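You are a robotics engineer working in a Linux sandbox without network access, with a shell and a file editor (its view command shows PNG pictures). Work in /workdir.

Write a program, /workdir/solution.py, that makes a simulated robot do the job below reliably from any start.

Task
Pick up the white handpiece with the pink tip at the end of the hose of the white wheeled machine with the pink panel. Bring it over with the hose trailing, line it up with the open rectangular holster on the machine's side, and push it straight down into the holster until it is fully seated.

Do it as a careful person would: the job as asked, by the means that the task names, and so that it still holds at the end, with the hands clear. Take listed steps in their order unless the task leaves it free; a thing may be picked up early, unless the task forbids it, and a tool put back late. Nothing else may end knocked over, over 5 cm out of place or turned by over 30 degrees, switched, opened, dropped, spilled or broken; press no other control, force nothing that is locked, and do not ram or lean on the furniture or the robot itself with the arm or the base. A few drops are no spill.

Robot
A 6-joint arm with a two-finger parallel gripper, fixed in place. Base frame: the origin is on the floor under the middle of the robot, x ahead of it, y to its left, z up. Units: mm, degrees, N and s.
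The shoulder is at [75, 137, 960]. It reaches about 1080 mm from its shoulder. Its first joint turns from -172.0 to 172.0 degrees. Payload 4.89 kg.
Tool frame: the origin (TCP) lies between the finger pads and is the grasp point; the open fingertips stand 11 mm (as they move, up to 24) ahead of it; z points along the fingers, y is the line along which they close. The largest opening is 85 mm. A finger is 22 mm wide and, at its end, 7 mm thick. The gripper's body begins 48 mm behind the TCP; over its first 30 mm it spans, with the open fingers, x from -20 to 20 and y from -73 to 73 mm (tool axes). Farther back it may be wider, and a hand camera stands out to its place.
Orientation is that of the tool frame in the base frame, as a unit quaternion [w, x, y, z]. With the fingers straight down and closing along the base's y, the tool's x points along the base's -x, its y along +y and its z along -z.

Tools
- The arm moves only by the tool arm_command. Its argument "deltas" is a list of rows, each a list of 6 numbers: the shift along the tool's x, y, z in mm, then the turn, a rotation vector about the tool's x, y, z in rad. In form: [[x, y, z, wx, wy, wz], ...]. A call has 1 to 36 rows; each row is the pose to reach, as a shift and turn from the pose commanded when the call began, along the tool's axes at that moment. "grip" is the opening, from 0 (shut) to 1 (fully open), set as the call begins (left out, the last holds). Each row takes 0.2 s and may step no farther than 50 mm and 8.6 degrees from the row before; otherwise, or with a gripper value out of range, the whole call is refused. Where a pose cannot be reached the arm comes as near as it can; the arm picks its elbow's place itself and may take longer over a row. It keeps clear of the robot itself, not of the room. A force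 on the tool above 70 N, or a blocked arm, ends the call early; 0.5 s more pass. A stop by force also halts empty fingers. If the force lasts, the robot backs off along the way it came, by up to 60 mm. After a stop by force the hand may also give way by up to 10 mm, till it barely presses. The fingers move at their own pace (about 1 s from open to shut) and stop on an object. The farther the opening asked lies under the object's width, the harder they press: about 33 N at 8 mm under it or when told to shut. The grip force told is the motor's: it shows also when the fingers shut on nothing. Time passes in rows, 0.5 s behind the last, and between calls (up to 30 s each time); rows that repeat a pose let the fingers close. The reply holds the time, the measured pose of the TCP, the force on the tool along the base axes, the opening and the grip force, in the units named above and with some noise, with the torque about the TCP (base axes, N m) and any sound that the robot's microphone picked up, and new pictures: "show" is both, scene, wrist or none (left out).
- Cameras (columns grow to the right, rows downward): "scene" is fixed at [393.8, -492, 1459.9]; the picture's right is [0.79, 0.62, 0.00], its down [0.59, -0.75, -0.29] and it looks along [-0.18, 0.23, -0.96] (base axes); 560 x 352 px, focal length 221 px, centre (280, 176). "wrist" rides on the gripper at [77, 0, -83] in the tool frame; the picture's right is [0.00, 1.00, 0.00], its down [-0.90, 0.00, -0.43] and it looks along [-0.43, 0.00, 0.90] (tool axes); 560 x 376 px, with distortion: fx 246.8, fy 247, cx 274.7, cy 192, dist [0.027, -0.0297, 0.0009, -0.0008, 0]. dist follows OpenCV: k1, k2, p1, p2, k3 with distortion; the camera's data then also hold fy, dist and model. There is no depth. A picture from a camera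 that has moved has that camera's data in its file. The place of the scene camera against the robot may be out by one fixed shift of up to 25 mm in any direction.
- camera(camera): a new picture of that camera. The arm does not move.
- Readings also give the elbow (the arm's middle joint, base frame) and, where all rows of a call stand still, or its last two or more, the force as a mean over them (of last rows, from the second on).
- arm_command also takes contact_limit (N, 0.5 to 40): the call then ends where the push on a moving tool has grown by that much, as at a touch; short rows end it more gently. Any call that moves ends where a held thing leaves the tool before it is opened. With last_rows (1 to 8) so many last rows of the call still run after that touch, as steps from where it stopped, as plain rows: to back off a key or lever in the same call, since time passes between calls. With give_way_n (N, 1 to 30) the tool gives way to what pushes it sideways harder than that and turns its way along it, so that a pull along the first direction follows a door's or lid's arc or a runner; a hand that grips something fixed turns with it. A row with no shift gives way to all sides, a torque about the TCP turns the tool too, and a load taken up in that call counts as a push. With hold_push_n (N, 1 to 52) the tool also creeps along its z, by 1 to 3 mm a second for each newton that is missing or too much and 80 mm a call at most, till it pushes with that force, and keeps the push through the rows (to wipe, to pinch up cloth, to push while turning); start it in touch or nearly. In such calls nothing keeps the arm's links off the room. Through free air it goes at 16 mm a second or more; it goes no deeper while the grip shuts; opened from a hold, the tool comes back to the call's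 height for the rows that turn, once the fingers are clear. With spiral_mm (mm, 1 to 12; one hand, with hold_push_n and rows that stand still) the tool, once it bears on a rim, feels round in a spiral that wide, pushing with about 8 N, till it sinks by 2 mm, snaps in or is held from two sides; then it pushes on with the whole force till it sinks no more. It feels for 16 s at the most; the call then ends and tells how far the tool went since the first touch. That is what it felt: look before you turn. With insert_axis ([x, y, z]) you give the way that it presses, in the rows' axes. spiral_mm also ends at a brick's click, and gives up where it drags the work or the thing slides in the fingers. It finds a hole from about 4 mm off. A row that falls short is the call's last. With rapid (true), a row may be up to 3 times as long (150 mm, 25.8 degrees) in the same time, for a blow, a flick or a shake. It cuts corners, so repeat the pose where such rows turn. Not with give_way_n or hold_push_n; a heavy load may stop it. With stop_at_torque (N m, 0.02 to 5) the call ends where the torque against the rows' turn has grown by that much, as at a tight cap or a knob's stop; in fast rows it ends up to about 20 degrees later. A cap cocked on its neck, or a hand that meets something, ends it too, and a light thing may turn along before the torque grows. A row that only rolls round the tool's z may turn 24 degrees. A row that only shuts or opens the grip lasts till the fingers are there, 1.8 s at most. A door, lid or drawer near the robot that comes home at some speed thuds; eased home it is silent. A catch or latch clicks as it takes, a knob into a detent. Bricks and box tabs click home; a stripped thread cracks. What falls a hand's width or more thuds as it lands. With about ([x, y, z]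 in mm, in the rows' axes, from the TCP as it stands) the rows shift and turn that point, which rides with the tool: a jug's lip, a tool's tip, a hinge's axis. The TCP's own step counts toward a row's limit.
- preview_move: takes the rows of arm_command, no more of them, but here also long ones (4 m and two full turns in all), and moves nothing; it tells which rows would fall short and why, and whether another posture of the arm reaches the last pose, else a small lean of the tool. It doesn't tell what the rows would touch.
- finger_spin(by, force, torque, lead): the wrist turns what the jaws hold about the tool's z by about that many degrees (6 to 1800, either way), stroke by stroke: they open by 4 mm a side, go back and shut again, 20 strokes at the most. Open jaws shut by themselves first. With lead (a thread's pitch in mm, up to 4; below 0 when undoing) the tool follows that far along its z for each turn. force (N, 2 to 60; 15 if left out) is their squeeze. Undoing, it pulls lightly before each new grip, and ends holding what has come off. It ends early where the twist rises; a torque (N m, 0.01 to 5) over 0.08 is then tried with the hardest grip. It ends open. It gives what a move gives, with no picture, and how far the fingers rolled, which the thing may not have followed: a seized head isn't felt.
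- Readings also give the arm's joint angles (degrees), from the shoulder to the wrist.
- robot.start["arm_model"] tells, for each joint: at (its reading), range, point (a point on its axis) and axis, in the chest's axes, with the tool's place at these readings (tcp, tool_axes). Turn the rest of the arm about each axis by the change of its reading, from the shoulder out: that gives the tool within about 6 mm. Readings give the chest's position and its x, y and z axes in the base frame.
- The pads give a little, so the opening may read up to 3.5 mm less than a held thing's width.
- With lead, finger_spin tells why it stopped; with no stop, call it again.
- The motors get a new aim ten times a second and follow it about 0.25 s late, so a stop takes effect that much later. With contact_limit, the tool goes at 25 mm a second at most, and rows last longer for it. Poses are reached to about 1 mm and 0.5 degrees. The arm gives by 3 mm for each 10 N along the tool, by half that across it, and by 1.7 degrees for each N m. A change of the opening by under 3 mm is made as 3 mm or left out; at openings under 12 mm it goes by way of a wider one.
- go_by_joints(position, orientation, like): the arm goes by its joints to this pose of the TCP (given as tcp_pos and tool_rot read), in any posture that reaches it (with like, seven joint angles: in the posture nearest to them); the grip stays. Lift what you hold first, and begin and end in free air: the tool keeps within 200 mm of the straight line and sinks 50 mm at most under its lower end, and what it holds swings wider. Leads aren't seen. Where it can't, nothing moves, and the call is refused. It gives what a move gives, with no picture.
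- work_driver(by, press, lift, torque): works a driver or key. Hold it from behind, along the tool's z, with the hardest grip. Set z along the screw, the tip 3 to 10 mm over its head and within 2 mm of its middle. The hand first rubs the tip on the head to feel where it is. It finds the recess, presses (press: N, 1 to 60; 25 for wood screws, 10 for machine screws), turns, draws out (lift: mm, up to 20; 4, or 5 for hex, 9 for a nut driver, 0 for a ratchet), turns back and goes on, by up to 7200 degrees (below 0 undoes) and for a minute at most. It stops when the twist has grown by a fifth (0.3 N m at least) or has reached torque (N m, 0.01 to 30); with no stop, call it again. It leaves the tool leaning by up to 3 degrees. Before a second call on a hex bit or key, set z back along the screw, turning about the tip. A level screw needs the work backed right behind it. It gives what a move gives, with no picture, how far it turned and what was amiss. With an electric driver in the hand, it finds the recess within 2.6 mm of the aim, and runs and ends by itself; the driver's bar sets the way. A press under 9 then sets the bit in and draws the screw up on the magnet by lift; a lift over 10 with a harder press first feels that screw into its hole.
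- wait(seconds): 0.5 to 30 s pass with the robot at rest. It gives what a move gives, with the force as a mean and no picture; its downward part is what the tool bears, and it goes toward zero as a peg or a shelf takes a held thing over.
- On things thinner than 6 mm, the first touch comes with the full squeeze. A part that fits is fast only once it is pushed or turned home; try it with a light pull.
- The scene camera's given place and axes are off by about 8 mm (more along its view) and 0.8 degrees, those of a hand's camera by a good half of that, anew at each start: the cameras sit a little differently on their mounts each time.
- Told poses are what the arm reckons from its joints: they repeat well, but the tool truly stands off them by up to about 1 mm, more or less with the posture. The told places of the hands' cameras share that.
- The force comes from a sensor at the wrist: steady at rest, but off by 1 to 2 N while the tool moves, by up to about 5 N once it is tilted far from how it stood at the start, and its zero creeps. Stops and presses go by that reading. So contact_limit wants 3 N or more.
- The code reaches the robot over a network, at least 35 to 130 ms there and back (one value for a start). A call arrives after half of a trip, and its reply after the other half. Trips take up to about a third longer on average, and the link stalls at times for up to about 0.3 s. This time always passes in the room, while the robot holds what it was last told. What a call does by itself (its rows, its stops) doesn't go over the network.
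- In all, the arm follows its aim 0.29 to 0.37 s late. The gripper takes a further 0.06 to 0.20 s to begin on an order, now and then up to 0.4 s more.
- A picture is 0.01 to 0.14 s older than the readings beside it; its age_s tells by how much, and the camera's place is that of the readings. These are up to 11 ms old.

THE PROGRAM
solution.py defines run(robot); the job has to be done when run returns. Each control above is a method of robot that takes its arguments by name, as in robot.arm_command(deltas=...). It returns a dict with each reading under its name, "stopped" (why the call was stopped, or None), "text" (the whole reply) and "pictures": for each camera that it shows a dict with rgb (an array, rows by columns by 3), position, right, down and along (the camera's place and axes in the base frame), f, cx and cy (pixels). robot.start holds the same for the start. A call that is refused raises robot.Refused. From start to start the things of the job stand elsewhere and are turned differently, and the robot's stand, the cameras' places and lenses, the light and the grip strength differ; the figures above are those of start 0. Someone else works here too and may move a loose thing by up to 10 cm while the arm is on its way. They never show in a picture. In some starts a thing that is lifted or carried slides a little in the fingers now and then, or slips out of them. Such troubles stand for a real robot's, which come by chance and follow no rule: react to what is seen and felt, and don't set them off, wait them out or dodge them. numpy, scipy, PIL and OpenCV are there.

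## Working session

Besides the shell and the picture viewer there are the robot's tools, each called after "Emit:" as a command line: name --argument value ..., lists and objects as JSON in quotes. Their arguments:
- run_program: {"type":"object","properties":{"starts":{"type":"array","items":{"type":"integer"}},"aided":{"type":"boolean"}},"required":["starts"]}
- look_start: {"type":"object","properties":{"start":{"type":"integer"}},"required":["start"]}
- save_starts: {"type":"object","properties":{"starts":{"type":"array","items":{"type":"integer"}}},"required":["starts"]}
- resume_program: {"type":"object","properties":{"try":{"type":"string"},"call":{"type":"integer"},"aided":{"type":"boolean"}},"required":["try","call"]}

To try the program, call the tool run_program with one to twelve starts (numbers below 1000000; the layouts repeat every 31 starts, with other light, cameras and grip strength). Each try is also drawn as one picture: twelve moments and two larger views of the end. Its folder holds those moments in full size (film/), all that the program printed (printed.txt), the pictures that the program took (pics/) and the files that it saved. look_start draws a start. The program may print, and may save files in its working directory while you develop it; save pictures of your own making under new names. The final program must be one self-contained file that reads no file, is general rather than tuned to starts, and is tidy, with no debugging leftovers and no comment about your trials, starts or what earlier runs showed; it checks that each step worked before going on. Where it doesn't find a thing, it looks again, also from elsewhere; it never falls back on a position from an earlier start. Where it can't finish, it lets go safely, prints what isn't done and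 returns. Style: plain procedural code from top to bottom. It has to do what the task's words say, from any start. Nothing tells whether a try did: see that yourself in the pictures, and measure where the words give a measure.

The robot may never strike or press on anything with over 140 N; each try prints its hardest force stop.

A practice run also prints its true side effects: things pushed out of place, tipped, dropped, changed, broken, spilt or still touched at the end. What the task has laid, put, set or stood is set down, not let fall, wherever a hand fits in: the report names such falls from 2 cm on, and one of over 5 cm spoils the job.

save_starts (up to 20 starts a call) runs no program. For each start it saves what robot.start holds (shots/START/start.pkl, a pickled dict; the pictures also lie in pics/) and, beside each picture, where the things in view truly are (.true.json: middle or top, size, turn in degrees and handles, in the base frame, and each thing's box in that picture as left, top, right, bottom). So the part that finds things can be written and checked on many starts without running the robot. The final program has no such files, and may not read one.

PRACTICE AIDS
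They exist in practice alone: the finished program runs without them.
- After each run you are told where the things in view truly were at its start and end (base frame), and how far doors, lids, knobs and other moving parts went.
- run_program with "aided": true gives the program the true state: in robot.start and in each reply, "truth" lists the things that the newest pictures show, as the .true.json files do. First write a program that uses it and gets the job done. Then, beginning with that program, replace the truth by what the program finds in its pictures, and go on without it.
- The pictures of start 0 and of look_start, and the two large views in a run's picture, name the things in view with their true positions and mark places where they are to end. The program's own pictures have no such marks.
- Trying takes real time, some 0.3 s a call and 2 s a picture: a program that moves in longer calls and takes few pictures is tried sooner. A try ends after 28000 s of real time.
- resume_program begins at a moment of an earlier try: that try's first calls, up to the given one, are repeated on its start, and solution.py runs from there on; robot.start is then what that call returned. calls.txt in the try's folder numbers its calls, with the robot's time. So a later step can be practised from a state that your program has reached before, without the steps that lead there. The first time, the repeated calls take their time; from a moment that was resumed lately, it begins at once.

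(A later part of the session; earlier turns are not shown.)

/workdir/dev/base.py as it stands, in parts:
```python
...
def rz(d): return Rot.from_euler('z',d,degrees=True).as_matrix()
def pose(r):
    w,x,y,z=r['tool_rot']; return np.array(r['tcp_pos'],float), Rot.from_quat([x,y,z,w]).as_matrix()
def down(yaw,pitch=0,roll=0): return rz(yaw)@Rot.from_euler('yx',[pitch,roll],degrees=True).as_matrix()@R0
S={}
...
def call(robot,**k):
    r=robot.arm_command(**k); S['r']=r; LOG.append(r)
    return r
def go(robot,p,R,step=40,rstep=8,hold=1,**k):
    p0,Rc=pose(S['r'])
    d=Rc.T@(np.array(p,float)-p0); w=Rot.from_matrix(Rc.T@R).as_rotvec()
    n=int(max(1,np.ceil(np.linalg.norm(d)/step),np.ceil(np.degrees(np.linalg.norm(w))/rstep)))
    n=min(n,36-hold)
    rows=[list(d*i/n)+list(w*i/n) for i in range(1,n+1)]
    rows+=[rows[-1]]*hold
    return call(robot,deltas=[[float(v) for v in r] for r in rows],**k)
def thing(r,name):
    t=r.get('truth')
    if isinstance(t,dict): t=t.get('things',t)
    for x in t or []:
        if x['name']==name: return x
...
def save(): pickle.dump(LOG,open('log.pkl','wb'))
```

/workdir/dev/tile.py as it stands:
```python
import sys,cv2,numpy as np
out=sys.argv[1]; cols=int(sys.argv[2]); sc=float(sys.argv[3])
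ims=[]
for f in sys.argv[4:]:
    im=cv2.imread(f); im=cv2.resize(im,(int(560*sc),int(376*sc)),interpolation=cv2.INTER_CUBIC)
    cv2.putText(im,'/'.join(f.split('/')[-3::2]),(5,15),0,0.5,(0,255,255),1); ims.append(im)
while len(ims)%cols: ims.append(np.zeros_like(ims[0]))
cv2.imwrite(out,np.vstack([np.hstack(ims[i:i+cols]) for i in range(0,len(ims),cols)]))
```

```bash
cd /workdir; cat runs/005_start1/calls.txt | tr '\n' ';'; cat >> dev/base.py <<'E'
def hpinfo(r):
    h=thing(r,'light pulse handpiece'); t=thing(r,'handpiece trigger button'); o=thing(r,'handpiece holster')
    print('      hp',h and (h['centre'],h['yaw'],h['tilt'],h['foot_top_z']),t and (t['axis'],t['now']),o and (o['top'],o['yaw']),r.get('heard',''))
def short(r,tag=''):
    print(tag,r['clock'],r['tcp_pos'],'F',r.get('mean force',r['wrist_force']),'T',r['wrist_torque'],'w',r['gripper_width'],r['stopped'] and r['stopped'][:60],r.get('heard',''))
E
cat dev/base.py > solution.py; cat >> solution.py <<'E'
def run(robot):
    r=S['r']=robot.start
    for f in (8,15,22,30,40,50,20,5):
        r=call(robot,deltas=[[0]*6]*10,hold_push_n=f); short(r,'push %d'%f)
    r=call(robot,deltas=[[0]*6]*5,grip=(r['gripper_width']+6)/85,show='wrist'); short(r,'open'); hpinfo(r)
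    p,R=pose(r)
    for dz in (10,20,30,50,130):
        r=go(robot,p+[0,0,dz],R,step=5,show='wrist',hold=3); short(r); hpinfo(r)
    save()
E
```

```text
1 2.4 s arm_command;2 5.4 s arm_command;3 8.4 s arm_command;4 11.6 s arm_command;5 14.2 s arm_command;6 18.2 s arm_command;7 21.0 s arm_command;8 24.0 s arm_command;9 27.0 s arm_command;10 30.0 s arm_command;11 34.4 s arm_command;12 38.8 s arm_command;13 41.6 s arm_command;14 44.4 s arm_command;15 47.1 s arm_command;16 52.0 s arm_command;17 55.6 s wait;18 55.8 s camera;
```

Emit:
resume_program --try "005_start1" --call 12 --aided true

```text
start 1: the program ran to its end; ended at 77 s after 14 calls; force stops 0; side effects: none; picture: runs/006_start1/film.png
truly, at the start (base frame, mm): light pulse handpiece middle [665.0, -557.0, 712.0], turned 122.0 degrees; handpiece holster top [641.0, -258.0, 779.0], turned -96.0 degrees
truly, at the end (base frame, mm): light pulse handpiece middle [655.0, -274.0, 832.0], turned -105.0 degrees; handpiece holster top [644.0, -260.0, 779.0], turned -96.0 degrees; handpiece trigger button middle [638.0, -276.0, 836.0], slid to -0.0 (shut 0.0, open 4.0); light pulse machine ready button middle [558.0, -102.0, 789.0], slid to -0.0 (shut 0.0, open 4.0); light pulse machine plus button middle [569.0, 8.0, 789.0], slid to -0.0 (shut 0.0, open 4.0); handpiece hose middle [503.0, -222.0, 646.0]; light pulse machine minus button middle [573.0, 48.0, 789.0], slid to -0.0 (shut 0.0, open 4.0)
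truly, parts that move: light pulse machine plus button slides from 0 (shut) to 4 (open) mm: -0 at the start, -0 to -0 on the way, -0 at the end; handpiece trigger button slides from 0 (shut) to 4 (open) mm: -0 at the start, -0 to -0 on the way, -0 at the end; light pulse machine minus button slides from 0 (shut) to 4 (open) mm: -0 at the start, -0 to -0 on the way, -0 at the end; light pulse machine ready button slides from 0 (shut) to 4 (open) mm: -0 at the start, -0 to -0 on the way, -0 at the end
push 8 41.6 [619.4, -257.1, 821.2] F [0.88, 2.01, 2.25] T [0.49, 0.09, -0.3] w 31.9 None 
push 15 44.4 [619.5, -257.3, 821.1] F [0.58, 3.84, 9.32] T [0.08, 0.0, -0.21] w 31.9 None 
push 22 47.2 [619.9, -257.5, 821.1] F [-1.61, 2.68, 16.29] T [0.22, 0.18, -0.19] w 31.9 None 
push 30 50.0 [620.3, -258.0, 821.0] F [-0.95, 2.97, 24.05] T [0.33, 0.29, -0.25] w 31.9 None 
push 40 52.8 [621.0, -258.4, 820.7] F [-1.1, 4.11, 33.79] T [0.34, 0.28, -0.24] w 31.9 None 
push 50 55.6 [621.7, -259.0, 820.5] F [-1.02, 5.13, 44.0] T [0.34, 0.32, -0.17] w 31.9 None 
push 20 58.4 [621.5, -258.8, 820.5] F [3.91, 1.71, 18.38] T [0.12, 0.01, -0.19] w 31.9 None 
push 5 61.2 [619.5, -257.3, 820.7] F [2.59, 0.61, 1.88] T [0.19, -0.19, -0.31] w 31.9 None 
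open 64.0 [619.8, -257.3, 821.8] F [1.53, 1.52, 1.07] T [0.01, 0.03, -0.06] w 38.9 None 
      hp ([641.0, -264.0, 832.0], -99.0, 11, [779.0, 886.0]) ([0.03, 0.18, -0.98], -0.0) ([644.0, -260.0, 779.0], -96.0) 
 66.5 [619.9, -258.9, 830.5] F [1.36, -0.85, -2.48] T [0.1, -0.13, -0.34] w 38.9 None 
      hp ([641.0, -265.0, 833.0], -98.0, 13, [779.0, 887.0]) ([0.03, 0.22, -0.98], -0.0) ([644.0, -260.0, 779.0], -96.0) 
 67.8 [619.0, -258.3, 833.2] F [0.5, -1.5, -0.1] T [-0.06, 0.1, -0.03] w 38.9 stopped in row 2: the held thing left the tool; the commande 
      hp ([642.0, -265.0, 833.0], -98.0, 12, [779.0, 887.0]) ([0.03, 0.21, -0.98], -0.0) ([644.0, -260.0, 779.0], -96.0) 
 70.0 [619.6, -257.2, 851.2] F [-0.2, -2.87, -2.51] T [-0.11, -0.01, -0.04] w 38.9 None 
      hp ([645.0, -264.0, 835.0], -99.0, 11, [778.0, 892.0]) ([0.0, 0.2, -0.98], -0.0) ([644.0, -260.0, 779.0], -96.0) 
 72.5 [620.2, -256.8, 872.0] F [0.21, 0.54, -0.53] T [-0.08, 0.01, -0.02] w 38.4 None 
      hp ([655.0, -274.0, 832.0], -105.0, 59, [779.0, 886.0]) ([0.08, 0.85, -0.51], -0.0) ([644.0, -260.0, 779.0], -96.0) 
 77.1 [620.4, -257.8, 952.2] F [0.3, 0.72, -0.53] T [-0.12, 0.09, -0.01] w 38.4 None 
      hp ([655.0, -274.0, 832.0], -105.0, 59, [779.0, 886.0]) ([0.08, 0.85, -0.51], -0.0) ([644.0, -260.0, 779.0], -96.0)
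```

```bash
cd /workdir; pip list 2>/dev/null | head -40; which gcc g++ cc clang; cat dev/base.py > solution.py; cat >> solution.py <<'E'
def run(robot):
    r=S['r']=robot.start
    for f in (50,50,50):
        r=call(robot,deltas=[[0]*6]*15,hold_push_n=f); short(r,'push %d'%f)
    r=call(robot,deltas=[[0]*6]*10,hold_push_n=5); short(r,'push 5')
    for i in range(14):
        r=call(robot,deltas=[[0,0,-1 if i<8 else -3,0,0,0]]*4); short(r,'pull')
    hpinfo(robot.camera(camera='wrist'))
    save()
E
```

```text
which: no gcc in (/usr/local/sbin:/usr/local/bin:/usr/sbin:/usr/bin:/sbin:/bin)
which: no g++ in (/usr/local/sbin:/usr/local/bin:/usr/sbin:/usr/bin:/sbin:/bin)
which: no cc in (/usr/local/sbin:/usr/local/bin:/usr/sbin:/usr/bin:/sbin:/bin)
which: no clang in (/usr/local/sbin:/usr/local/bin:/usr/sbin:/usr/bin:/sbin:/bin)
```

Emit:
resume_program --try "005_start1" --call 12 --aided true

```text
start 1: the program ran to its end; ended at 76 s after 19 calls; force stops 0; side effects: handpiece is still touched; picture: runs/007_start1/film.png
truly, at the start (base frame, mm): light pulse handpiece middle [665.0, -557.0, 712.0], turned 122.0 degrees; handpiece holster top [641.0, -258.0, 779.0], turned -96.0 degrees
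truly, at the end (base frame, mm): light pulse handpiece middle [640.0, -259.0, 853.0], turned -96.0 degrees; handpiece holster top [644.0, -261.0, 779.0], turned -95.0 degrees; handpiece trigger button middle [623.0, -257.0, 858.0], slid to -0.0 (shut 0.0, open 4.0); light pulse machine ready button middle [557.0, -104.0, 789.0], slid to -0.0 (shut 0.0, open 4.0); handpiece hose middle [501.0, -262.0, 669.0]; rolling side table middle [657.0, -573.0, 363.0], turned -96.0 degrees
truly, parts that move: handpiece trigger button slides from 0 (shut) to 4 (open) mm: -0 at the start, -0 to -0 on the way, -0 at the end; light pulse machine ready button slides from 0 (shut) to 4 (open) mm: -0 at the start, -0 to -0 on the way, -0 at the end
push 50 42.6 [621.8, -259.7, 820.5] F [-2.26, 4.1, 37.69] T [0.29, 0.23, 0.0] w 31.9 None 
push 50 46.4 [622.1, -259.8, 820.4] F [-1.99, 3.52, 44.87] T [0.29, 0.18, 0.0] w 31.9 None 
push 50 50.2 [622.2, -259.9, 820.2] F [-1.51, 3.29, 44.92] T [0.25, 0.17, 0.0] w 31.9 None 
push 5 53.0 [619.6, -257.6, 820.4] F [3.16, 0.13, 6.76] T [0.23, -0.13, -0.31] w 31.9 None 
pull 54.6 [619.9, -257.3, 821.0] F [1.91, 1.26, -1.41] T [0.14, 0.0, -0.34] w 31.9 None 
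pull 56.2 [620.0, -257.4, 821.4] F [1.7, 2.19, -2.65] T [0.12, 0.09, -0.32] w 31.9 None 
pull 57.8 [619.8, -257.8, 821.9] F [1.96, 2.19, -4.4] T [0.3, 0.23, -0.24] w 31.9 None 
pull 59.4 [619.9, -257.2, 822.6] F [1.69, 1.49, -5.52] T [0.37, 0.23, -0.25] w 31.9 None 
pull 61.0 [619.7, -257.2, 823.7] F [1.7, 1.73, -5.35] T [0.3, 0.24, -0.26] w 31.9 None 
pull 62.5 [619.8, -257.2, 824.6] F [1.95, 1.85, -5.16] T [0.3, 0.29, -0.26] w 31.9 None 
pull 64.1 [619.7, -256.8, 825.8] F [2.07, 1.93, -5.22] T [0.31, 0.31, -0.26] w 31.9 None 
pull 65.7 [619.6, -257.0, 826.4] F [2.19, 1.94, -5.16] T [0.3, 0.3, -0.25] w 31.9 None 
pull 67.3 [619.4, -257.1, 829.7] F [1.92, 2.08, -6.06] T [0.29, 0.22, -0.27] w 31.9 None 
pull 68.9 [619.8, -256.9, 833.3] F [1.63, 1.47, -5.59] T [0.37, 0.18, -0.27] w 31.9 None 
pull 70.5 [619.7, -257.1, 835.6] F [2.04, 1.3, -6.09] T [0.44, 0.26, -0.28] w 31.9 None 
pull 72.1 [619.7, -257.0, 839.0] F [1.72, 1.59, -6.45] T [0.33, 0.2, -0.26] w 31.9 None 
pull 73.7 [619.8, -256.9, 841.2] F [2.08, 1.69, -6.33] T [0.37, 0.21, -0.27] w 31.9 None 
pull 75.3 [619.7, -256.3, 844.5] F [1.71, 1.42, -6.15] T [0.41, 0.13, -0.27] w 31.9 None 
      hp ([640.0, -259.0, 853.0], -96.0, 1, [801.0, 904.0]) ([-0.01, 0.01, -1.0], -0.0) ([644.0, -261.0, 779.0], -95.0)
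```

```bash
cd /workdir; cat > dev/exp2.py <<'E'
HEAD={67:-203,122:-148,57:147,73:-197,126:-144,176:-94,139:-131}
OUT=[]
def say(*a): OUT.append(' '.join(str(x) for x in a))
def run(robot):
    try: go_(robot)
    finally:
        save(); open('out.txt','w').write('\n'.join(OUT)+'\n')
def go_(robot):
    r=S['r']=robot.start
    r=go(robot,[620,-330,1050],down(0),show='wrist')
    hp=thing(r,'light pulse handpiece'); ho=thing(r,'handpiece holster')
    c=np.array(hp['centre']); t=np.array(ho['top']); a=hp['yaw']+90; b0=b=ho['yaw']+90
    a=HEAD.get(int(hp['yaw']),a)
    if MODE=='rev': b+=180*np.sign(a-b)
    flip=-180 if max(a,b)>135 else 0
    U,W=45,52
    say('a,b',a,b,flip,'rel',np.round(rz(-b0)@(c-t)))
    g=c+rz(a)@[U,0,W-50]
    def info(r):
        h=thing(r,'light pulse handpiece'); k=thing(r,'handpiece trigger button'); o=thing(r,'handpiece holster') or ho
        if not h: return None
        m=rz(-o['yaw']-90)
        return 'hp',np.round(m@(np.array(h['centre'])-o['top'])),'yaw',h['yaw']-o['yaw'],'tilt',h['tilt'],k and np.round(-m@k['axis'],2),'mach',np.array(o['top'])-t,r.get('heard','')
    def note(tag,r):
        m=rz(-yaw[0])
        say(tag,r['clock'],r['tcp_pos'],'F',np.round(m@r.get('mean force',r['wrist_force']),1),'T',np.round(m@r['wrist_torque'],2),'w',r['gripper_width'],r['stopped'] and r['stopped'][:60],r.get('heard',''))
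        if r.get('pictures'): say('     ',*(info(r) or []))
    def step(tag,p,R,**k):
        r=go(robot,p,R,**k); note(tag,r); return r
    yaw=[a]
    step('over',[g[0],g[1],1000],down((a+flip)/2))
    r=step('over',g+[0,0,130],down(a+flip),show='wrist')
    hp=thing(r,'light pulse handpiece'); c=np.array(hp['centre']); a+=(hp['yaw']+90-a+180)%360-180; g=c+rz(a)@[U,0,W-50]
    step('near',g+[0,0,10],down(a+flip),step=20)
    r=step('at',g-[0,0,8],down(a+flip),step=2,hold=0,contact_limit=4)
    W=r['tcp_pos'][2]-662
    r=call(robot,deltas=[[0]*6]*6,grip=0); note('grip',r)
    g=np.array(r['tcp_pos'])
    step('lift',g+[0,0,45],down(a+flip),step=12,hold=3,show='wrist')
    st=t+rz(b0)@[10,-270,0]; st[2]=662+45+W
    n=int(np.ceil(abs(a-b)/45))
    g2=g+[0,0,45]
    for i in range(1,n+1):
        yaw[0]=a+(b-a)*i/n
        s=min(1,2*i/n)
        cc=(g2-rz(a)@[U,0,0])*(1-s)+st*s
        step('turn %d'%yaw[0],cc+rz(yaw[0])@[U,0,0],down(yaw[0]+flip),step=15,rstep=5,hold=3)
    e=t+rz(b)@[U,0,W]
    p=st+rz(b)@[U,0,0]; p[2]=e[2]+55
    step('raise',p,down(b+flip),step=20,hold=3)
    step('carry',(p+e+[0,0,55])/2,down(b+flip),step=20,hold=3)
    r=step('carry',e+[0,0,55],down(b+flip),step=20,show='both',hold=3)
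    h=thing(r,'light pulse handpiece'); o=thing(r,'handpiece holster') or ho
    k=thing(r,'handpiece trigger button')
    up=-np.array(k['axis']) if k else np.array([0,0,1.])
    dy=(o['yaw']-h['yaw']+90)%180-90
    C=rz(dy)@Rot.from_rotvec(np.cross(up,[0,0,1])).as_matrix()
    p,R=pose(r)
    p=np.array(o['top'])+[0,0,50]+C@(p-h['centre']); R=C@R
    step('align',p+[0,0,40],R,step=10,hold=3)
    r=step('in',p+[0,0,-8],R,step=4,show='wrist',contact_limit=10,hold=0)
    r=call(robot,deltas=[[0]*6]*14,hold_push_n=48); note('push',r)
    r=call(robot,deltas=[[0]*6]*10,hold_push_n=4,show='wrist'); note('ease',r)
    r=call(robot,deltas=[[0]*6]*5,grip=55/85,show='wrist'); note('open',r)
    r=call(robot,deltas=[[0]*6]*5,grip=62/85); note('open',r)
    p,R=pose(r)
    step('up',p+[0,0,12],R,step=3,hold=1)
    r=call(robot,deltas=[[0]*6]*5,grip=72/85); note('open',r)
    step('up',p+[0,0,140],R,step=10,hold=1)
    robot.wait(seconds=3)
    r=robot.camera(camera='wrist'); say('END',*(info(r) or []))
E
(cat dev/base.py; echo "MODE='fwd'"; cat dev/exp2.py) > solution.py
```

```text
(no output)
```

Emit:
run_program --starts '[7,0,1,6,5,2]' --aided true

```text
start 7: the program ran to its end; ended at 57 s after 23 calls; force stops 0; side effects: none; picture: runs/008_start7/film.png
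truly, at the start (base frame, mm): light pulse handpiece middle [784.0, -362.0, 712.0], turned -18.0 degrees; handpiece holster top [739.0, -99.0, 779.0], turned -85.0 degrees; light pulse machine minus button middle [614.0, 191.0, 789.0], slid to -0.0 (shut 0.0, open 4.0); light pulse machine plus button middle [618.0, 151.0, 789.0], slid to -0.0 (shut 0.0, open 4.0); light pulse machine ready button middle [627.0, 41.0, 789.0], slid to -0.0 (shut 0.0, open 4.0)
truly, at the end (base frame, mm): light pulse handpiece middle [739.0, -99.0, 834.0], turned -80.0 degrees; handpiece holster top [740.0, -98.0, 779.0], turned -85.0 degrees; handpiece trigger button middle [722.0, -101.0, 840.0], slid to -0.0 (shut 0.0, open 4.0); light pulse machine ready button middle [628.0, 43.0, 789.0], slid to -0.0 (shut 0.0, open 4.0); light pulse machine plus button middle [619.0, 152.0, 789.0], slid to -0.0 (shut 0.0, open 4.0); light pulse machine minus button middle [616.0, 192.0, 789.0], slid to -0.0 (shut 0.0, open 4.0); handpiece hose middle [547.0, -99.0, 656.0]
truly, parts that move: light pulse machine minus button slides from 0 (shut) to 4 (open) mm: -0 at the start, -0 to -0 on the way, -0 at the end; light pulse machine plus button slides from 0 (shut) to 4 (open) mm: -0 at the start, -0 to -0 on the way, -0 at the end; light pulse machine ready button slides from 0 (shut) to 4 (open) mm: -0 at the start, -0 to -0 on the way, -0 at the end; handpiece trigger button slides from 0 (shut) to 4 (open) mm: -0 at the start, -0 to -0 on the way, -0 at the end

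start 0: the program ran to its end; ended at 71 s after 26 calls; force stops 0; side effects: handpiece was not pressed home; picture: runs/008_start0/film.png
truly, at the start (base frame, mm): light pulse handpiece middle [666.0, -407.0, 712.0], turned 67.0 degrees; handpiece holster top [674.0, -191.0, 779.0], turned -90.0 degrees; light pulse machine plus button middle [575.0, 69.0, 789.0], slid to -0.0 (shut 0.0, open 4.0); light pulse machine minus button middle [575.0, 109.0, 789.0], slid to -0.0 (shut 0.0, open 4.0); light pulse machine ready button middle [575.0, -41.0, 789.0], slid to -0.0 (shut 0.0, open 4.0)
truly, at the end (base frame, mm): light pulse handpiece middle [575.0, -250.0, 105.0], turned 89.0 degrees; handpiece holster top [647.0, -50.0, 779.0], turned -99.0 degrees; light pulse machine ready button middle [571.0, 112.0, 789.0], slid to -0.0 (shut 0.0, open 4.0); light pulse machine plus button middle [588.0, 221.0, 789.0], slid to -0.0 (shut 0.0, open 4.0); light pulse machine minus button middle [595.0, 261.0, 789.0], slid to -0.0 (shut 0.0, open 4.0)
truly, parts that move: light pulse machine plus button slides from 0 (shut) to 4 (open) mm: -0 at the start, -0 to -0 on the way, -0 at the end; light pulse machine minus button slides from 0 (shut) to 4 (open) mm: -0 at the start, -0 to -0 on the way, -0 at the end; light pulse machine ready button slides from 0 (shut) to 4 (open) mm: -0 at the start, -0 to -0 on the way, -0 at the end; handpiece trigger button slides from 0 (shut) to 4 (open) mm: -0 at the start, -0 to -0 on the way, -0 at the end; stool seat turns from 0 (shut) to 360 (open) degrees: -0 at the start, -0 to -0 on the way, -0 at the end

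start 1: the program ran to its end; ended at 65 s after 25 calls; force stops 0; side effects: none; picture: runs/008_start1/film.png
truly, at the start (base frame, mm): light pulse handpiece middle [665.0, -557.0, 712.0], turned 122.0 degrees; handpiece holster top [641.0, -258.0, 779.0], turned -96.0 degrees
truly, at the end (base frame, mm): light pulse handpiece middle [654.0, -274.0, 831.0], turned -104.0 degrees; handpiece holster top [642.0, -259.0, 779.0], turned -96.0 degrees; handpiece trigger button middle [636.0, -276.0, 835.0], slid to -0.0 (shut 0.0, open 4.0); light pulse machine ready button middle [558.0, -101.0, 789.0], slid to -0.0 (shut 0.0, open 4.0); light pulse machine plus button middle [569.0, 9.0, 789.0], slid to -0.0 (shut 0.0, open 4.0); light pulse machine minus button middle [573.0, 48.0, 789.0], slid to -0.0 (shut 0.0, open 4.0); handpiece hose middle [501.0, -223.0, 645.0]
truly, parts that move: light pulse machine ready button slides from 0 (shut) to 4 (open) mm: -0 at the start, -0 to -0 on the way, -0 at the end; handpiece trigger button slides from 0 (shut) to 4 (open) mm: -0 at the start, -0 to -0 on the way, -0 at the end; light pulse machine plus button slides from 0 (shut) to 4 (open) mm: -0 at the start, -0 to -0 on the way, -0 at the end; light pulse machine minus button slides from 0 (shut) to 4 (open) mm: -0 at the start, -0 to -0 on the way, -0 at the end

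start 6: the program ran to its end; ended at 58 s after 25 calls; force stops 0; side effects: none; picture: runs/008_start6/film.png
truly, at the start (base frame, mm): light pulse handpiece middle [735.0, -294.0, 712.0], turned 57.0 degrees; charging dock middle [-2986.0, -586.0, 894.0], turned 9.0 degrees; handpiece hose middle [637.0, -287.0, 666.0]; handpiece trigger button middle [749.0, -303.0, 717.0], slid to -0.0 (shut 0.0, open 4.0)
truly, at the end (base frame, mm): light pulse handpiece middle [737.0, -143.0, 849.0], turned -81.0 degrees; charging dock middle [-2986.0, -586.0, 894.0], turned 9.0 degrees; handpiece trigger button middle [722.0, -145.0, 859.0], slid to -0.0 (shut 0.0, open 4.0); light pulse machine plus button middle [629.0, 116.0, 789.0], slid to -0.0 (shut 0.0, open 4.0); light pulse machine minus button middle [628.0, 156.0, 789.0], slid to -0.0 (shut 0.0, open 4.0); handpiece hose middle [529.0, -149.0, 703.0]
truly, parts that move: handpiece trigger button slides from 0 (shut) to 4 (open) mm: -0 at the start, -0 to -0 on the way, -0 at the end; light pulse machine ready button slides from 0 (shut) to 4 (open) mm: -0 at the start, -0 to -0 on the way, -0 at the end; light pulse machine plus button slides from 0 (shut) to 4 (open) mm: -0 at the start, -0 to -0 on the way, -0 at the end; light pulse machine minus button slides from 0 (shut) to 4 (open) mm: -0 at the start, -0 to -0 on the way, -0 at the end

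start 5: the program ran to its end; ended at 56 s after 22 calls; force stops 0; side effects: handpiece on the floor; handpiece was not pressed home; picture: runs/008_start5/film.png
truly, at the start (base frame, mm): light pulse handpiece middle [678.0, -337.0, 712.0], turned -99.0 degrees; handpiece holster top [672.0, -201.0, 779.0], turned -93.0 degrees; light pulse machine ready button middle [579.0, -48.0, 789.0], slid to -0.0 (shut 0.0, open 4.0); light pulse machine plus button middle [584.0, 62.0, 789.0], slid to -0.0 (shut 0.0, open 4.0); light pulse machine minus button middle [586.0, 102.0, 789.0], slid to -0.0 (shut 0.0, open 4.0); handpiece trigger button middle [661.0, -334.0, 717.0], slid to -0.0 (shut 0.0, open 4.0)
truly, at the end (base frame, mm): light pulse handpiece middle [578.0, -146.0, 80.0], turned -177.0 degrees; handpiece holster top [667.0, -87.0, 779.0], turned -96.0 degrees; light pulse machine ready button middle [583.0, 71.0, 789.0], slid to -0.0 (shut 0.0, open 4.0); light pulse machine plus button middle [595.0, 181.0, 789.0], slid to -0.0 (shut 0.0, open 4.0); light pulse machine minus button middle [599.0, 221.0, 789.0], slid to -0.0 (shut 0.0, open 4.0)
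truly, parts that move: light pulse machine ready button slides from 0 (shut) to 4 (open) mm: -0 at the start, -0 to -0 on the way, -0 at the end; light pulse machine plus button slides from 0 (shut) to 4 (open) mm: -0 at the start, -0 to -0 on the way, -0 at the end; light pulse machine minus button slides from 0 (shut) to 4 (open) mm: -0 at the start, -0 to -0 on the way, -0 at the end; handpiece trigger button slides from 0 (shut) to 4 (open) mm: -0 at the start, -0 to -0 on the way, -0 at the end

start 2: the program ran to its end; ended at 59 s after 23 calls; force stops 0; side effects: none; picture: runs/008_start2/film.png
truly, at the start (base frame, mm): light pulse handpiece middle [767.0, -410.0, 712.0], turned 2.0 degrees; handpiece holster top [673.0, -157.0, 779.0], turned -86.0 degrees; light pulse machine plus button middle [555.0, 94.0, 789.0], slid to -0.0 (shut 0.0, open 4.0); light pulse machine minus button middle [552.0, 134.0, 789.0], slid to -0.0 (shut 0.0, open 4.0); light pulse machine ready button middle [562.0, -16.0, 789.0], slid to -0.0 (shut 0.0, open 4.0)
truly, at the end (base frame, mm): light pulse handpiece middle [674.0, -157.0, 838.0], turned -81.0 degrees; handpiece holster top [675.0, -156.0, 779.0], turned -86.0 degrees; handpiece trigger button middle [657.0, -159.0, 845.0], slid to -0.0 (shut 0.0, open 4.0); light pulse machine ready button middle [565.0, -14.0, 789.0], slid to -0.0 (shut 0.0, open 4.0); light pulse machine plus button middle [558.0, 96.0, 789.0], slid to -0.0 (shut 0.0, open 4.0); light pulse machine minus button middle [555.0, 136.0, 789.0], slid to -0.0 (shut 0.0, open 4.0); handpiece hose middle [473.0, -161.0, 668.0]
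truly, parts that move: light pulse machine plus button slides from 0 (shut) to 4 (open) mm: -0 at the start, -0 to -0 on the way, -0 at the end; light pulse machine minus button slides from 0 (shut) to 4 (open) mm: -0 at the start, -0 to -0 on the way, -0 at the end; light pulse machine ready button slides from 0 (shut) to 4 (open) mm: -0 at the start, -0 to -0 on the way, -0 at the end; handpiece trigger button slides from 0 (shut) to 4 (open) mm: -0 at the start, -0 to -0 on the way, -0 at the end
```

```bash
cd /workdir; for s in 7 0; do cat runs/008_start$s/out.txt; done; for s in 1 6 5 2; do grep -A1 -E '^(a,b|align|ease|END)' runs/008_start$s/out.txt | grep -v -E '^(--|over|in )'; done
```

```text
a,b 72.0 5.0 0 rel [  22. -266.  -67.]
over 5.7 [797.9, -318.0, 1000.1] F [-0.5  0.2  0.6] T [-0.01 -0.07  0.  ] w 85.2 None 
over 7.5 [799.0, -319.8, 844.7] F [-0.  -0.2  0.5] T [ 0.03 -0.01  0.  ] w 85.2 None 
      hp [  22. -266.  -67.] yaw 67.0 tilt 0 [0. 0. 1.] mach [0. 0. 0.] 
near 9.9 [797.5, -319.8, 724.2] F [-0.4  0.1  0.7] T [-0.01 -0.07  0.  ] w 85.2 None 
at 12.0 [797.7, -319.6, 714.7] F [-0.5 -0.1  1. ] T [ 0.03 -0.09  0.  ] w 85.2 stopped in row 8: the force on the tool changed by as much a 
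grip 14.5 [797.5, -319.6, 715.6] F [-0.2  0.3  2.5] T [ 0.26 -0.14 -0.2 ] w 57.6 None 
lift 16.6 [798.1, -318.8, 759.1] F [ 0.5  0.1 -6.7] T [-0.04 -0.43 -0.13] w 57.6 None 
      hp [  23. -265.  -24.] yaw 68.0 tilt 1 [-0.   -0.01  1.  ] mach [0. 0. 0.] 
turn 38 20.0 [808.1, -340.1, 759.9] F [-0.3 -0.7 -6. ] T [-0.16 -0.13  0.32] w 54.3 None 
turn 5 22.7 [816.8, -363.4, 759.7] F [-0.6 -2.2 -5.7] T [-0.31 -0.12  0.77] w 54.3 None 
raise 25.4 [816.4, -364.0, 886.6] F [-0.7 -1.9 -6.2] T [-0.35 -0.11  0.62] w 54.3 None 
carry 28.1 [802.4, -229.3, 888.9] F [-0.5 -3.  -5.4] T [-0.49  0.08  0.83] w 54.3 None 
carry 30.8 [785.9, -95.3, 889.6] F [-0.8 -3.9 -5. ] T [-0.61  0.28  0.95] w 54.3 None 
      hp [  4.  -2. 103.] yaw 1.0 tilt 3 [-0.03  0.04  1.  ] mach [0. 0. 0.] 
align 32.5 [781.8, -94.0, 875.5] F [-1.1 -3.6 -4.7] T [-0.72  0.29  1.01] w 54.3 None 
in 35.7 [783.1, -93.2, 836.6] F [-1.5 -4.1 -3.8] T [-0.55  0.3   1.02] w 54.3 stopped in row 12: the force on the tool changed by as much  
      hp [-0. -1. 52.] yaw 2.0 tilt 2 [0.02 0.02 1.  ] mach [0. 0. 0.] 
push 39.2 [785.6, -94.0, 835.0] F [-6.3 -3.5 34.7] T [0.24 0.36 1.08] w 54.3 None 
ease 41.9 [783.2, -93.3, 836.8] F [-0.2 -3.3  4.8] T [-0.47  0.23  1.01] w 54.3 None 
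      hp [-1. -2. 53.] yaw 2.0 tilt 2 [0.03 0.03 1.  ] mach [1. 1. 0.] 
open 44.4 [783.7, -91.8, 839.0] F [-0.3  2.   0.2] T [-0.05  0.03  0.02] w 55.6 None 
      hp [-1. -3. 55.] yaw 5.0 tilt 4 [0.05 0.06 1.  ] mach [1. 1. 0.] 
open 46.3 [783.7, -92.9, 838.5] F [0.4 1.  1.3] T [-0.03 -0.03  0.  ] w 62.0 None 
up 48.0 [783.4, -93.2, 846.5] F [-0.  -0.5 -0.4] T [0.03 0.01 0.  ] w 61.6 None 
open 49.9 [783.3, -94.3, 846.3] F [-0.2 -2.9 -0.9] T [-0.04  0.06  0.  ] w 72.8 None 
up 53.6 [783.3, -92.7, 978.8] F [ 0.4 -0.5 -0.2] T [ 0.07  0.04 -0.01] w 72.8 None 
END hp [-1. -1. 55.] yaw 5.0 tilt 6 [0.04 0.09 1.  ] mach [1. 1. 0.] 
a,b -203 0.0 0 rel [  -8. -216.  -67.]
over 6.7 [624.9, -389.6, 999.9] F [0.  0.  0.4] T [0. 0. 0.] w 85.1 None 
over 10.2 [624.4, -388.9, 843.9] F [0.6 0.6 0.4] T [-0.08  0.11  0.01] w 85.1 None 
      hp [  -8. -216.  -67.] yaw 157.0 tilt 0 [0. 0. 1.] mach [0. 0. 0.] 
near 12.3 [624.5, -389.3, 724.6] F [-0.   0.5  0. ] T [-0.07  0.    0.02] w 85.1 None 
at 14.6 [625.0, -389.9, 713.7] F [-0.  -0.2  0.8] T [ 0.04 -0.01  0.01] w 85.1 stopped in row 8: the force on the tool changed by as much a 
grip 17.3 [624.6, -390.0, 714.9] F [ 0.3 -0.3  2.6] T [ 0.15 -0.1  -0.02] w 57.5 None 
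lift 19.5 [624.0, -390.1, 758.7] F [ 0.5 -0.  -6.8] T [ 0.04 -0.36  0.1 ] w 57.5 None 
      hp [  -9. -216.  -23.] yaw 157.0 tilt 1 [ 0.   -0.02  1.  ] mach [0. 0. 0.] 
turn -162 22.7 [631.2, -443.0, 759.5] F [-0.7  2.5 -5.4] T [ 0.3  -0.03 -0.81] w 57.5 None 
turn -121 25.8 [658.2, -488.0, 759.0] F [-0.6  3.4 -5.3] T [ 0.57 -0.19 -1.24] w 57.5 None 
turn -81 28.9 [692.4, -503.8, 757.6] F [ 1.7  3.3 -6.6] T [ 0.74 -0.55 -1.43] w 56.8 None 
turn -40 32.0 [718.1, -488.1, 758.7] F [ 3.   4.6 -4.8] T [ 0.93 -0.48 -1.96] w 57.3 None 
turn 0 36.0 [726.8, -461.5, 758.8] F [ 3.1  0.  -1.8] T [ 0.1  -0.57 -0.95] w 54.7 None 
raise 38.7 [729.8, -459.6, 883.9] F [ 0.3  0.3 -5.8] T [ 0.31 -0.7  -0.89] w 49.9 None 
carry 41.8 [720.4, -327.0, 884.3] F [ 0.9 -1.3 -4.4] T [-0.3  -0.76 -0.26] w 49.9 None 
carry 45.1 [720.6, -190.6, 887.3] F [-0.5 -4.3 -0.1] T [-0.52 -0.34 -0.05] w 54.7 None 
      hp [ 45. -55.  47.] yaw -1.0 tilt 63 [-0.89  0.07  0.45] mach [-4. 51.  0.] 
align 47.9 [724.6, -138.6, 900.5] F [-0.6 -3.3 -1.2] T [-0.77 -0.31 -0.13] w 55.2 None 
in 50.5 [723.4, -138.3, 872.4] F [ 0.2 -2.1 -1.7] T [-0.77 -0.34 -0.1 ] w 54.7 stopped in row 10: the force on the tool changed by as much  
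      hp [ 88. -50.  16.] yaw -8.0 tilt 74 None mach [-20. 112.   0.] 
push 54.0 [661.0, -130.8, 823.1] F [ 1.2 -3.8  4.1] T [ 0.18 -0.38 -0.46] w 56.4 None 
ease 56.8 [658.2, -131.3, 820.6] F [ 2.3  0.2 -5.6] T [ 0.14 -0.37 -0.42] w 56.4 None 
      hp [ 60. -55. -29.] yaw -1.0 tilt 92 None mach [-27. 141.   0.] 
open 58.5 [657.0, -130.4, 820.9] F [ 0.4 -0.2 -0.9] T [-0.07 -0.05 -0.09] w 54.7 None thud
      hp [ -40. -209. -674.] yaw 188.0 tilt 90 None mach [-27. 141.   0.] thud
open 60.4 [657.0, -130.4, 820.8] F [-0.2 -0.5  0.5] T [-0.09 -0.02 -0.08] w 62.1 None 
up 62.1 [657.3, -130.4, 833.1] F [-0.1  0.3  0.1] T [-0.14  0.02 -0.02] w 62.1 None 
open 64.0 [657.3, -130.4, 833.1] F [0.  0.3 0.2] T [-0.14  0.04 -0.03] w 72.0 None 
up 67.6 [656.7, -131.1, 961.0] F [ 0.2  0.1 -0.1] T [-0.13  0.07 -0.01] w 72.0 None 
END hp [ -40. -209. -674.] yaw 188.0 tilt 90 None mach [-27. 141.   0.] 
a,b -148 -6.0 0 rel [  55. -295.  -67.]
align 39.7 [685.7, -262.2, 876.5] F [ 1.7  1.5 -5.8] T [ 0.38 -0.23 -0.35] w 52.5 None 
ease 49.6 [685.2, -263.6, 835.8] F [2.1 2.  5.5] T [ 0.33 -0.13 -0.3 ] w 52.5 None 
      hp [-2.  1. 50.] yaw 0.0 tilt 0 [0.01 0.   1.  ] mach [ 1. -1.  0.] 
END hp [ 14. -14.  52.] yaw -8.0 tilt 58 [-0.   -0.85  0.53] mach [ 1. -1.  0.] 
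a,b 147 2.0 -180 rel [  -6. -154.  -67.]
align 34.6 [784.0, -137.2, 871.2] F [-1.8 -3.1 -4.9] T [-0.4   0.47  0.98] w 58.0 None 
ease 43.2 [784.5, -136.1, 846.0] F [-1.3 -2.4  5.4] T [-0.24  0.4   0.9 ] w 58.5 None 
      hp [-0. -1. 67.] yaw 4.0 tilt 13 None mach [0. 0. 0.] 
END hp [ 1. -3. 70.] yaw 7.0 tilt 16 [0.27 0.03 0.96] mach [0. 0. 0.] 
a,b -9.0 -3.0 0 rel [  13. -135.  -67.]
align 30.7 [719.4, -169.5, 892.8] F [-0.7 -1.  -5.5] T [-0.33 -0.12  0.17] w 51.2 None 
ease 40.1 [705.4, -162.2, 813.4] F [-2.6 -1.6  6.5] T [-0.08  0.06  0.31] w 51.2 None 
      hp [  7. -65. -17.] yaw 2.0 tilt 22 [-0.35 -0.15  0.93] mach [ -5. 114.   0.] 
END hp [ -82.  -68. -699.] yaw -81.0 tilt 91 None mach [ -5. 114.   0.] 
a,b 92.0 4.0 0 rel [  76. -259.  -67.]
align 33.3 [718.6, -151.5, 873.7] F [-1.7 -3.7 -3.2] T [-0.76  0.63  1.13] w 56.3 None 
ease 43.0 [719.7, -152.0, 835.0] F [-1.3 -3.8  4.6] T [-0.55  0.58  1.15] w 56.8 None 
      hp [-1. -2. 53.] yaw 3.0 tilt 2 [0.03 0.03 1.  ] mach [2. 1. 0.] 
END hp [-1. -1. 59.] yaw 5.0 tilt 7 [0.09 0.08 0.99] mach [2. 1. 0.] 
```

```bash
cd /workdir; python3 - <<'E'
s=open('dev/exp2.py').read()
s=s.replace("U,W=45,52","U,W=33,63")
s=s.replace("""    step('near',g+[0,0,10],down(a+flip),step=20)
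    r=step('at',g-[0,0,8],down(a+flip),step=2,hold=0,contact_limit=4)
    W=r['tcp_pos'][2]-662
""","""    step('at',g,down(a+flip),step=20,hold=2)
""")
s=s.replace("e[2]+55","e[2]+95").replace("e+[0,0,55]","e+[0,0,95]").replace("p+[0,0,40],R,step=10","p+[0,0,65],R,step=10")
s=s.replace("up=-np.array(k['axis']) if k else np.array([0,0,1.])","up=np.array([0,0,1.])")
s=s.replace("""    p=np.array(o['top'])+[0,0,50]+C@(p-h['centre']); R=C@R""","""    p=np.array(o['top'])+rz(b)@[U,0,W]; R=C@R""")
open('dev/exp2.py','w').write(s)
E
cat > dev/sum.sh <<'E'
for d in $(ls -d runs/$1_start* | sort -t t -k3 -n); do echo "== $d"; grep -A1 -E '^(a,b|ease)' $d/out.txt | grep -v -E '^(--|over|in )'; grep -E '^(align|END)' $d/out.txt; done
E
(cat dev/base.py; echo "MODE='rev'"; cat dev/exp2.py) > solution.py
```

```text
(no output)
```

Emit:
run_program --starts '[0,1,6,2,15,17]' --aided true

```text
start 0: the program ran to its end; ended at 58 s after 21 calls; force stops 0; side effects: none; picture: runs/009_start0/film.png
truly, at the start (base frame, mm): light pulse handpiece middle [666.0, -407.0, 712.0], turned 67.0 degrees; handpiece holster top [674.0, -191.0, 779.0], turned -90.0 degrees; light pulse machine plus button middle [575.0, 69.0, 789.0], slid to -0.0 (shut 0.0, open 4.0); light pulse machine minus button middle [575.0, 109.0, 789.0], slid to -0.0 (shut 0.0, open 4.0); light pulse machine ready button middle [575.0, -41.0, 789.0], slid to -0.0 (shut 0.0, open 4.0)
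truly, at the end (base frame, mm): light pulse handpiece middle [676.0, -191.0, 831.0], turned 85.0 degrees; handpiece holster top [677.0, -190.0, 779.0], turned -90.0 degrees; handpiece trigger button middle [693.0, -192.0, 836.0], slid to -0.0 (shut 0.0, open 4.0); light pulse machine ready button middle [576.0, -42.0, 789.0], slid to -0.0 (shut 0.0, open 4.0); handpiece hose middle [710.0, -160.0, 669.0]; light pulse machine plus button middle [575.0, 68.0, 789.0], slid to -0.0 (shut 0.0, open 4.0); light pulse machine minus button middle [575.0, 108.0, 789.0], slid to -0.0 (shut 0.0, open 4.0)
truly, parts that move: light pulse machine plus button slides from 0 (shut) to 4 (open) mm: -0 at the start, -0 to -0 on the way, -0 at the end; light pulse machine minus button slides from 0 (shut) to 4 (open) mm: -0 at the start, -0 to -0 on the way, -0 at the end; light pulse machine ready button slides from 0 (shut) to 4 (open) mm: -0 at the start, -0 to -0 on the way, -0 at the end; handpiece trigger button slides from 0 (shut) to 4 (open) mm: -0 at the start, -0 to -0 on the way, -0 at the end; stool seat turns from 0 (shut) to 360 (open) degrees: -0 at the start, -0 to -0 on the way, -0 at the end

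start 1: the program ran to its end; ended at 58 s after 21 calls; force stops 0; side effects: none; picture: runs/009_start1/film.png
truly, at the start (base frame, mm): light pulse handpiece middle [665.0, -557.0, 712.0], turned 122.0 degrees; handpiece holster top [641.0, -258.0, 779.0], turned -96.0 degrees
truly, at the end (base frame, mm): light pulse handpiece middle [643.0, -259.0, 842.0], turned 79.0 degrees; handpiece trigger button middle [658.0, -262.0, 850.0], slid to -0.0 (shut 0.0, open 4.0); light pulse machine ready button middle [559.0, -99.0, 789.0], slid to -0.0 (shut 0.0, open 4.0); handpiece hose middle [623.0, -242.0, 693.0]; light pulse machine plus button middle [569.0, 11.0, 789.0], slid to -0.0 (shut 0.0, open 4.0); light pulse machine minus button middle [572.0, 51.0, 789.0], slid to -0.0 (shut 0.0, open 4.0)
truly, parts that move: light pulse machine ready button slides from 0 (shut) to 4 (open) mm: -0 at the start, -0 to -0 on the way, -0 at the end; handpiece trigger button slides from 0 (shut) to 4 (open) mm: -0 at the start, -0 to -0 on the way, -0 at the end; light pulse machine plus button slides from 0 (shut) to 4 (open) mm: -0 at the start, -0 to -0 on the way, -0 at the end; light pulse machine minus button slides from 0 (shut) to 4 (open) mm: -0 at the start, -0 to -0 on the way, -0 at the end

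start 6: the program ran to its end; ended at 51 s after 21 calls; force stops 0; side effects: none; picture: runs/009_start6/film.png
truly, at the start (base frame, mm): light pulse handpiece middle [735.0, -294.0, 712.0], turned 57.0 degrees; charging dock middle [-2986.0, -586.0, 894.0], turned 9.0 degrees; handpiece hose middle [637.0, -287.0, 666.0]; handpiece trigger button middle [749.0, -303.0, 717.0], slid to -0.0 (shut 0.0, open 4.0)
truly, at the end (base frame, mm): light pulse handpiece middle [733.0, -145.0, 829.0], turned 87.0 degrees; charging dock middle [-2986.0, -586.0, 894.0], turned 9.0 degrees; handpiece trigger button middle [750.0, -146.0, 834.0], slid to -0.0 (shut 0.0, open 4.0); light pulse machine ready button middle [631.0, 4.0, 789.0], slid to -0.0 (shut 0.0, open 4.0); handpiece hose middle [682.0, -215.0, 724.0]; light pulse machine plus button middle [627.0, 114.0, 789.0], slid to -0.0 (shut 0.0, open 4.0); light pulse machine minus button middle [625.0, 154.0, 789.0], slid to -0.0 (shut 0.0, open 4.0)
truly, parts that move: handpiece trigger button slides from 0 (shut) to 4 (open) mm: -0 at the start, -0 to -0 on the way, -0 at the end; light pulse machine ready button slides from 0 (shut) to 4 (open) mm: -0 at the start, -0 to -0 on the way, -0 at the end; light pulse machine plus button slides from 0 (shut) to 4 (open) mm: -0 at the start, -0 to -0 on the way, -0 at the end; light pulse machine minus button slides from 0 (shut) to 4 (open) mm: -0 at the start, -0 to -0 on the way, -0 at the end

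start 2: the program ran to its end; ended at 60 s after 23 calls; force stops 0; side effects: none; picture: runs/009_start2/film.png
truly, at the start (base frame, mm): light pulse handpiece middle [767.0, -410.0, 712.0], turned 2.0 degrees; handpiece holster top [673.0, -157.0, 779.0], turned -86.0 degrees; light pulse machine plus button middle [555.0, 94.0, 789.0], slid to -0.0 (shut 0.0, open 4.0); light pulse machine minus button middle [552.0, 134.0, 789.0], slid to -0.0 (shut 0.0, open 4.0); light pulse machine ready button middle [562.0, -16.0, 789.0], slid to -0.0 (shut 0.0, open 4.0)
truly, at the end (base frame, mm): light pulse handpiece middle [672.0, -162.0, 829.0], turned 89.0 degrees; handpiece trigger button middle [689.0, -163.0, 834.0], slid to -0.0 (shut 0.0, open 4.0); light pulse machine ready button middle [563.0, -17.0, 789.0], slid to -0.0 (shut 0.0, open 4.0); handpiece hose middle [623.0, -241.0, 729.0]; light pulse machine plus button middle [555.0, 93.0, 789.0], slid to -0.0 (shut 0.0, open 4.0); light pulse machine minus button middle [552.0, 133.0, 789.0], slid to -0.0 (shut 0.0, open 4.0)
truly, parts that move: light pulse machine plus button slides from 0 (shut) to 4 (open) mm: -0 at the start, -0 to -0 on the way, -0 at the end; light pulse machine minus button slides from 0 (shut) to 4 (open) mm: -0 at the start, -0 to -0 on the way, -0 at the end; light pulse machine ready button slides from 0 (shut) to 4 (open) mm: -0 at the start, -0 to -0 on the way, -0 at the end; handpiece trigger button slides from 0 (shut) to 4 (open) mm: -0 at the start, -0 to -0 on the way, -0 at the end

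start 15: the program ran to its end; ended at 55 s after 22 calls; force stops 0; side effects: none; picture: runs/009_start15/film.png
truly, at the start (base frame, mm): light pulse handpiece middle [754.0, -317.0, 712.0], turned 176.0 degrees; handpiece holster top [689.0, -132.0, 779.0], turned -87.0 degrees
truly, at the end (base frame, mm): light pulse handpiece middle [679.0, -118.0, 844.0], turned 103.0 degrees; handpiece holster top [693.0, -133.0, 779.0], turned -87.0 degrees; handpiece trigger button middle [696.0, -113.0, 845.0], slid to -0.0 (shut 0.0, open 4.0); light pulse machine ready button middle [584.0, 10.0, 789.0], slid to -0.0 (shut 0.0, open 4.0); light pulse machine plus button middle [578.0, 120.0, 789.0], slid to -0.0 (shut 0.0, open 4.0); handpiece hose middle [644.0, -110.0, 654.0]; light pulse machine minus button middle [576.0, 160.0, 789.0], slid to -0.0 (shut 0.0, open 4.0)
truly, parts that move: handpiece trigger button slides from 0 (shut) to 4 (open) mm: -0 at the start, -0 to -0 on the way, -0 at the end; light pulse machine ready button slides from 0 (shut) to 4 (open) mm: -0 at the start, -0 to -0 on the way, -0 at the end; light pulse machine plus button slides from 0 (shut) to 4 (open) mm: -0 at the start, -0 to -0 on the way, -0 at the end; light pulse machine minus button slides from 0 (shut) to 4 (open) mm: -0 at the start, -0 to -0 on the way, -0 at the end

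start 17: the program ran to its end; ended at 56 s after 21 calls; force stops 0; side effects: none; picture: runs/009_start17/film.png
truly, at the start (base frame, mm): light pulse handpiece middle [825.0, -344.0, 712.0], turned 73.0 degrees; handpiece holster top [672.0, -86.0, 779.0], turned -83.0 degrees; handpiece hose middle [733.0, -171.0, 675.0]
truly, at the end (base frame, mm): light pulse handpiece middle [660.0, -96.0, 876.0], turned 86.0 degrees; handpiece trigger button middle [669.0, -99.0, 891.0], slid to -0.0 (shut 0.0, open 4.0); handpiece hose middle [651.0, -98.0, 740.0]; light pulse machine ready button middle [556.0, 53.0, 789.0], slid to -0.0 (shut 0.0, open 4.0); light pulse machine plus button middle [540.0, 162.0, 789.0], slid to -0.0 (shut 0.0, open 4.0); light pulse machine minus button middle [535.0, 201.0, 789.0], slid to -0.0 (shut 0.0, open 4.0)
truly, parts that move: handpiece trigger button slides from 0 (shut) to 4 (open) mm: -0 at the start, -0 to -0 on the way, -0 at the end; light pulse machine plus button slides from 0 (shut) to 4 (open) mm: -0 at the start, -0 to -0 on the way, -0 at the end; light pulse machine ready button slides from 0 (shut) to 4 (open) mm: -0 at the start, -0 to -0 on the way, -0 at the end; light pulse machine minus button slides from 0 (shut) to 4 (open) mm: -0 at the start, -0 to -0 on the way, -0 at the end
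```

```bash
cd /workdir; bash dev/sum.sh 009
```

```text
== runs/009_start0
a,b -203 -180.0 0 rel [  -8. -216.  -67.]
ease 41.7 [641.7, -189.4, 838.9] F [-0.9  3.7  3.7] T [ 0.66  0.47 -0.82] w 50.4 None 
      hp [-2.  0. 50.] yaw 179.0 tilt 0 [0.   0.01 1.  ] mach [3. 1. 0.] 
align 30.9 [640.5, -190.3, 907.4] F [-0.3  4.5 -4.2] T [ 0.92  0.15 -1.08] w 49.9 None 
END hp [-1. -1. 52.] yaw 175.0 tilt 5 [0.02 0.09 1.  ] mach [3. 1. 0.] 
== runs/009_start1
a,b -148 -186.0 0 rel [  55. -295.  -67.]
ease 40.8 [606.7, -252.6, 845.6] F [-2.1  1.9  2.5] T [ 0.37  0.17 -0.99] w 52.1 None 
      hp [-3. -5. 63.] yaw 175.0 tilt 9 [-0.15  0.02  0.99] mach [5. 3. 0.] 
align 30.6 [607.1, -254.3, 907.5] F [-2.2  8.1 -2.2] T [ 1.2   0.3  -0.95] w 52.1 None 
END hp [-3. -3. 63.] yaw 174.0 tilt 10 [-0.16  0.04  0.99] mach [5. 2. 0.] 
== runs/009_start2
a,b 92.0 184.0 -180 rel [  76. -259.  -67.]
ease 44.5 [639.6, -159.3, 838.8] F [1.1 0.4 4.1] T [-0.03  0.28 -0.27] w 49.9 None 
      hp [-2.  1. 50.] yaw 179.0 tilt 0 None mach [ 1. -1.  0.] 
align 33.7 [640.1, -159.3, 907.3] F [-0.1  0.6 -5.2] T [-0.04 -0.07 -0.16] w 49.9 None 
END hp [-2. -4. 50.] yaw 175.0 tilt 0 [0. 0. 1.] mach [ 1. -1.  0.] 
== runs/009_start6
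a,b 147 182.0 -180 rel [  -6. -154.  -67.]
ease 35.6 [702.8, -141.4, 838.4] F [1.9 0.7 3.2] T [-0.11  0.18 -0.18] w 49.9 None 
      hp [-1. -1. 50.] yaw 180.0 tilt 0 None mach [0. 0. 0.] 
align 25.1 [703.3, -141.8, 907.4] F [ 0.6  0.5 -7.2] T [ 0.03 -0.14 -0.12] w 49.9 None 
END hp [-3. -5. 50.] yaw 175.0 tilt 0 [0. 0. 1.] mach [0. 0. 0.] 
== runs/009_start15
a,b -94 -177.0 0 rel [  55. -188.  -67.]
ease 39.1 [660.9, -135.9, 874.2] F [-2.   3.3  3.3] T [ 0.61 -0.13 -0.12] w 49.9 None 
      hp [-2. -2. 72.] yaw 179.0 tilt 14 [0.24 0.04 0.97] mach [ 4. -1.  0.] 
align 30.0 [656.7, -133.9, 907.4] F [ 2.4  4.4 -6.2] T [ 0.68 -0.71 -0.26] w 49.9 None 
END hp [-13.  16.  65.] yaw 190.0 tilt 44 [0.13 0.68 0.72] mach [ 4. -1.  0.] 
== runs/009_start17
a,b -197 -173.0 0 rel [ 120. -275.  -67.]
ease 40.2 [638.8, -89.1, 859.3] F [-2.3 -0.   3.5] T [-0.36  0.13 -1.31] w 53.6 None 
      hp [-12.  -5.  91.] yaw 170.0 tilt 38 [-0.61  0.1   0.79] mach [5. 3. 0.] 
align 30.4 [638.6, -88.8, 907.9] F [-0.6 13.3 -0.9] T [ 0.83  0.43 -1.71] w 52.0 None 
END hp [-18. -13.  97.] yaw 168.0 tilt 43 [-0.68  0.05  0.73] mach [4. 5. 0.] 
```

```bash
cd /workdir; python3 dev/tile.py dev/a.png 3 1 $(for s in 0 1 15 17; do ls runs/009_start$s/film/*.png | sed -n '1p;6p;12p'; done)
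```

```text
(no output)
```

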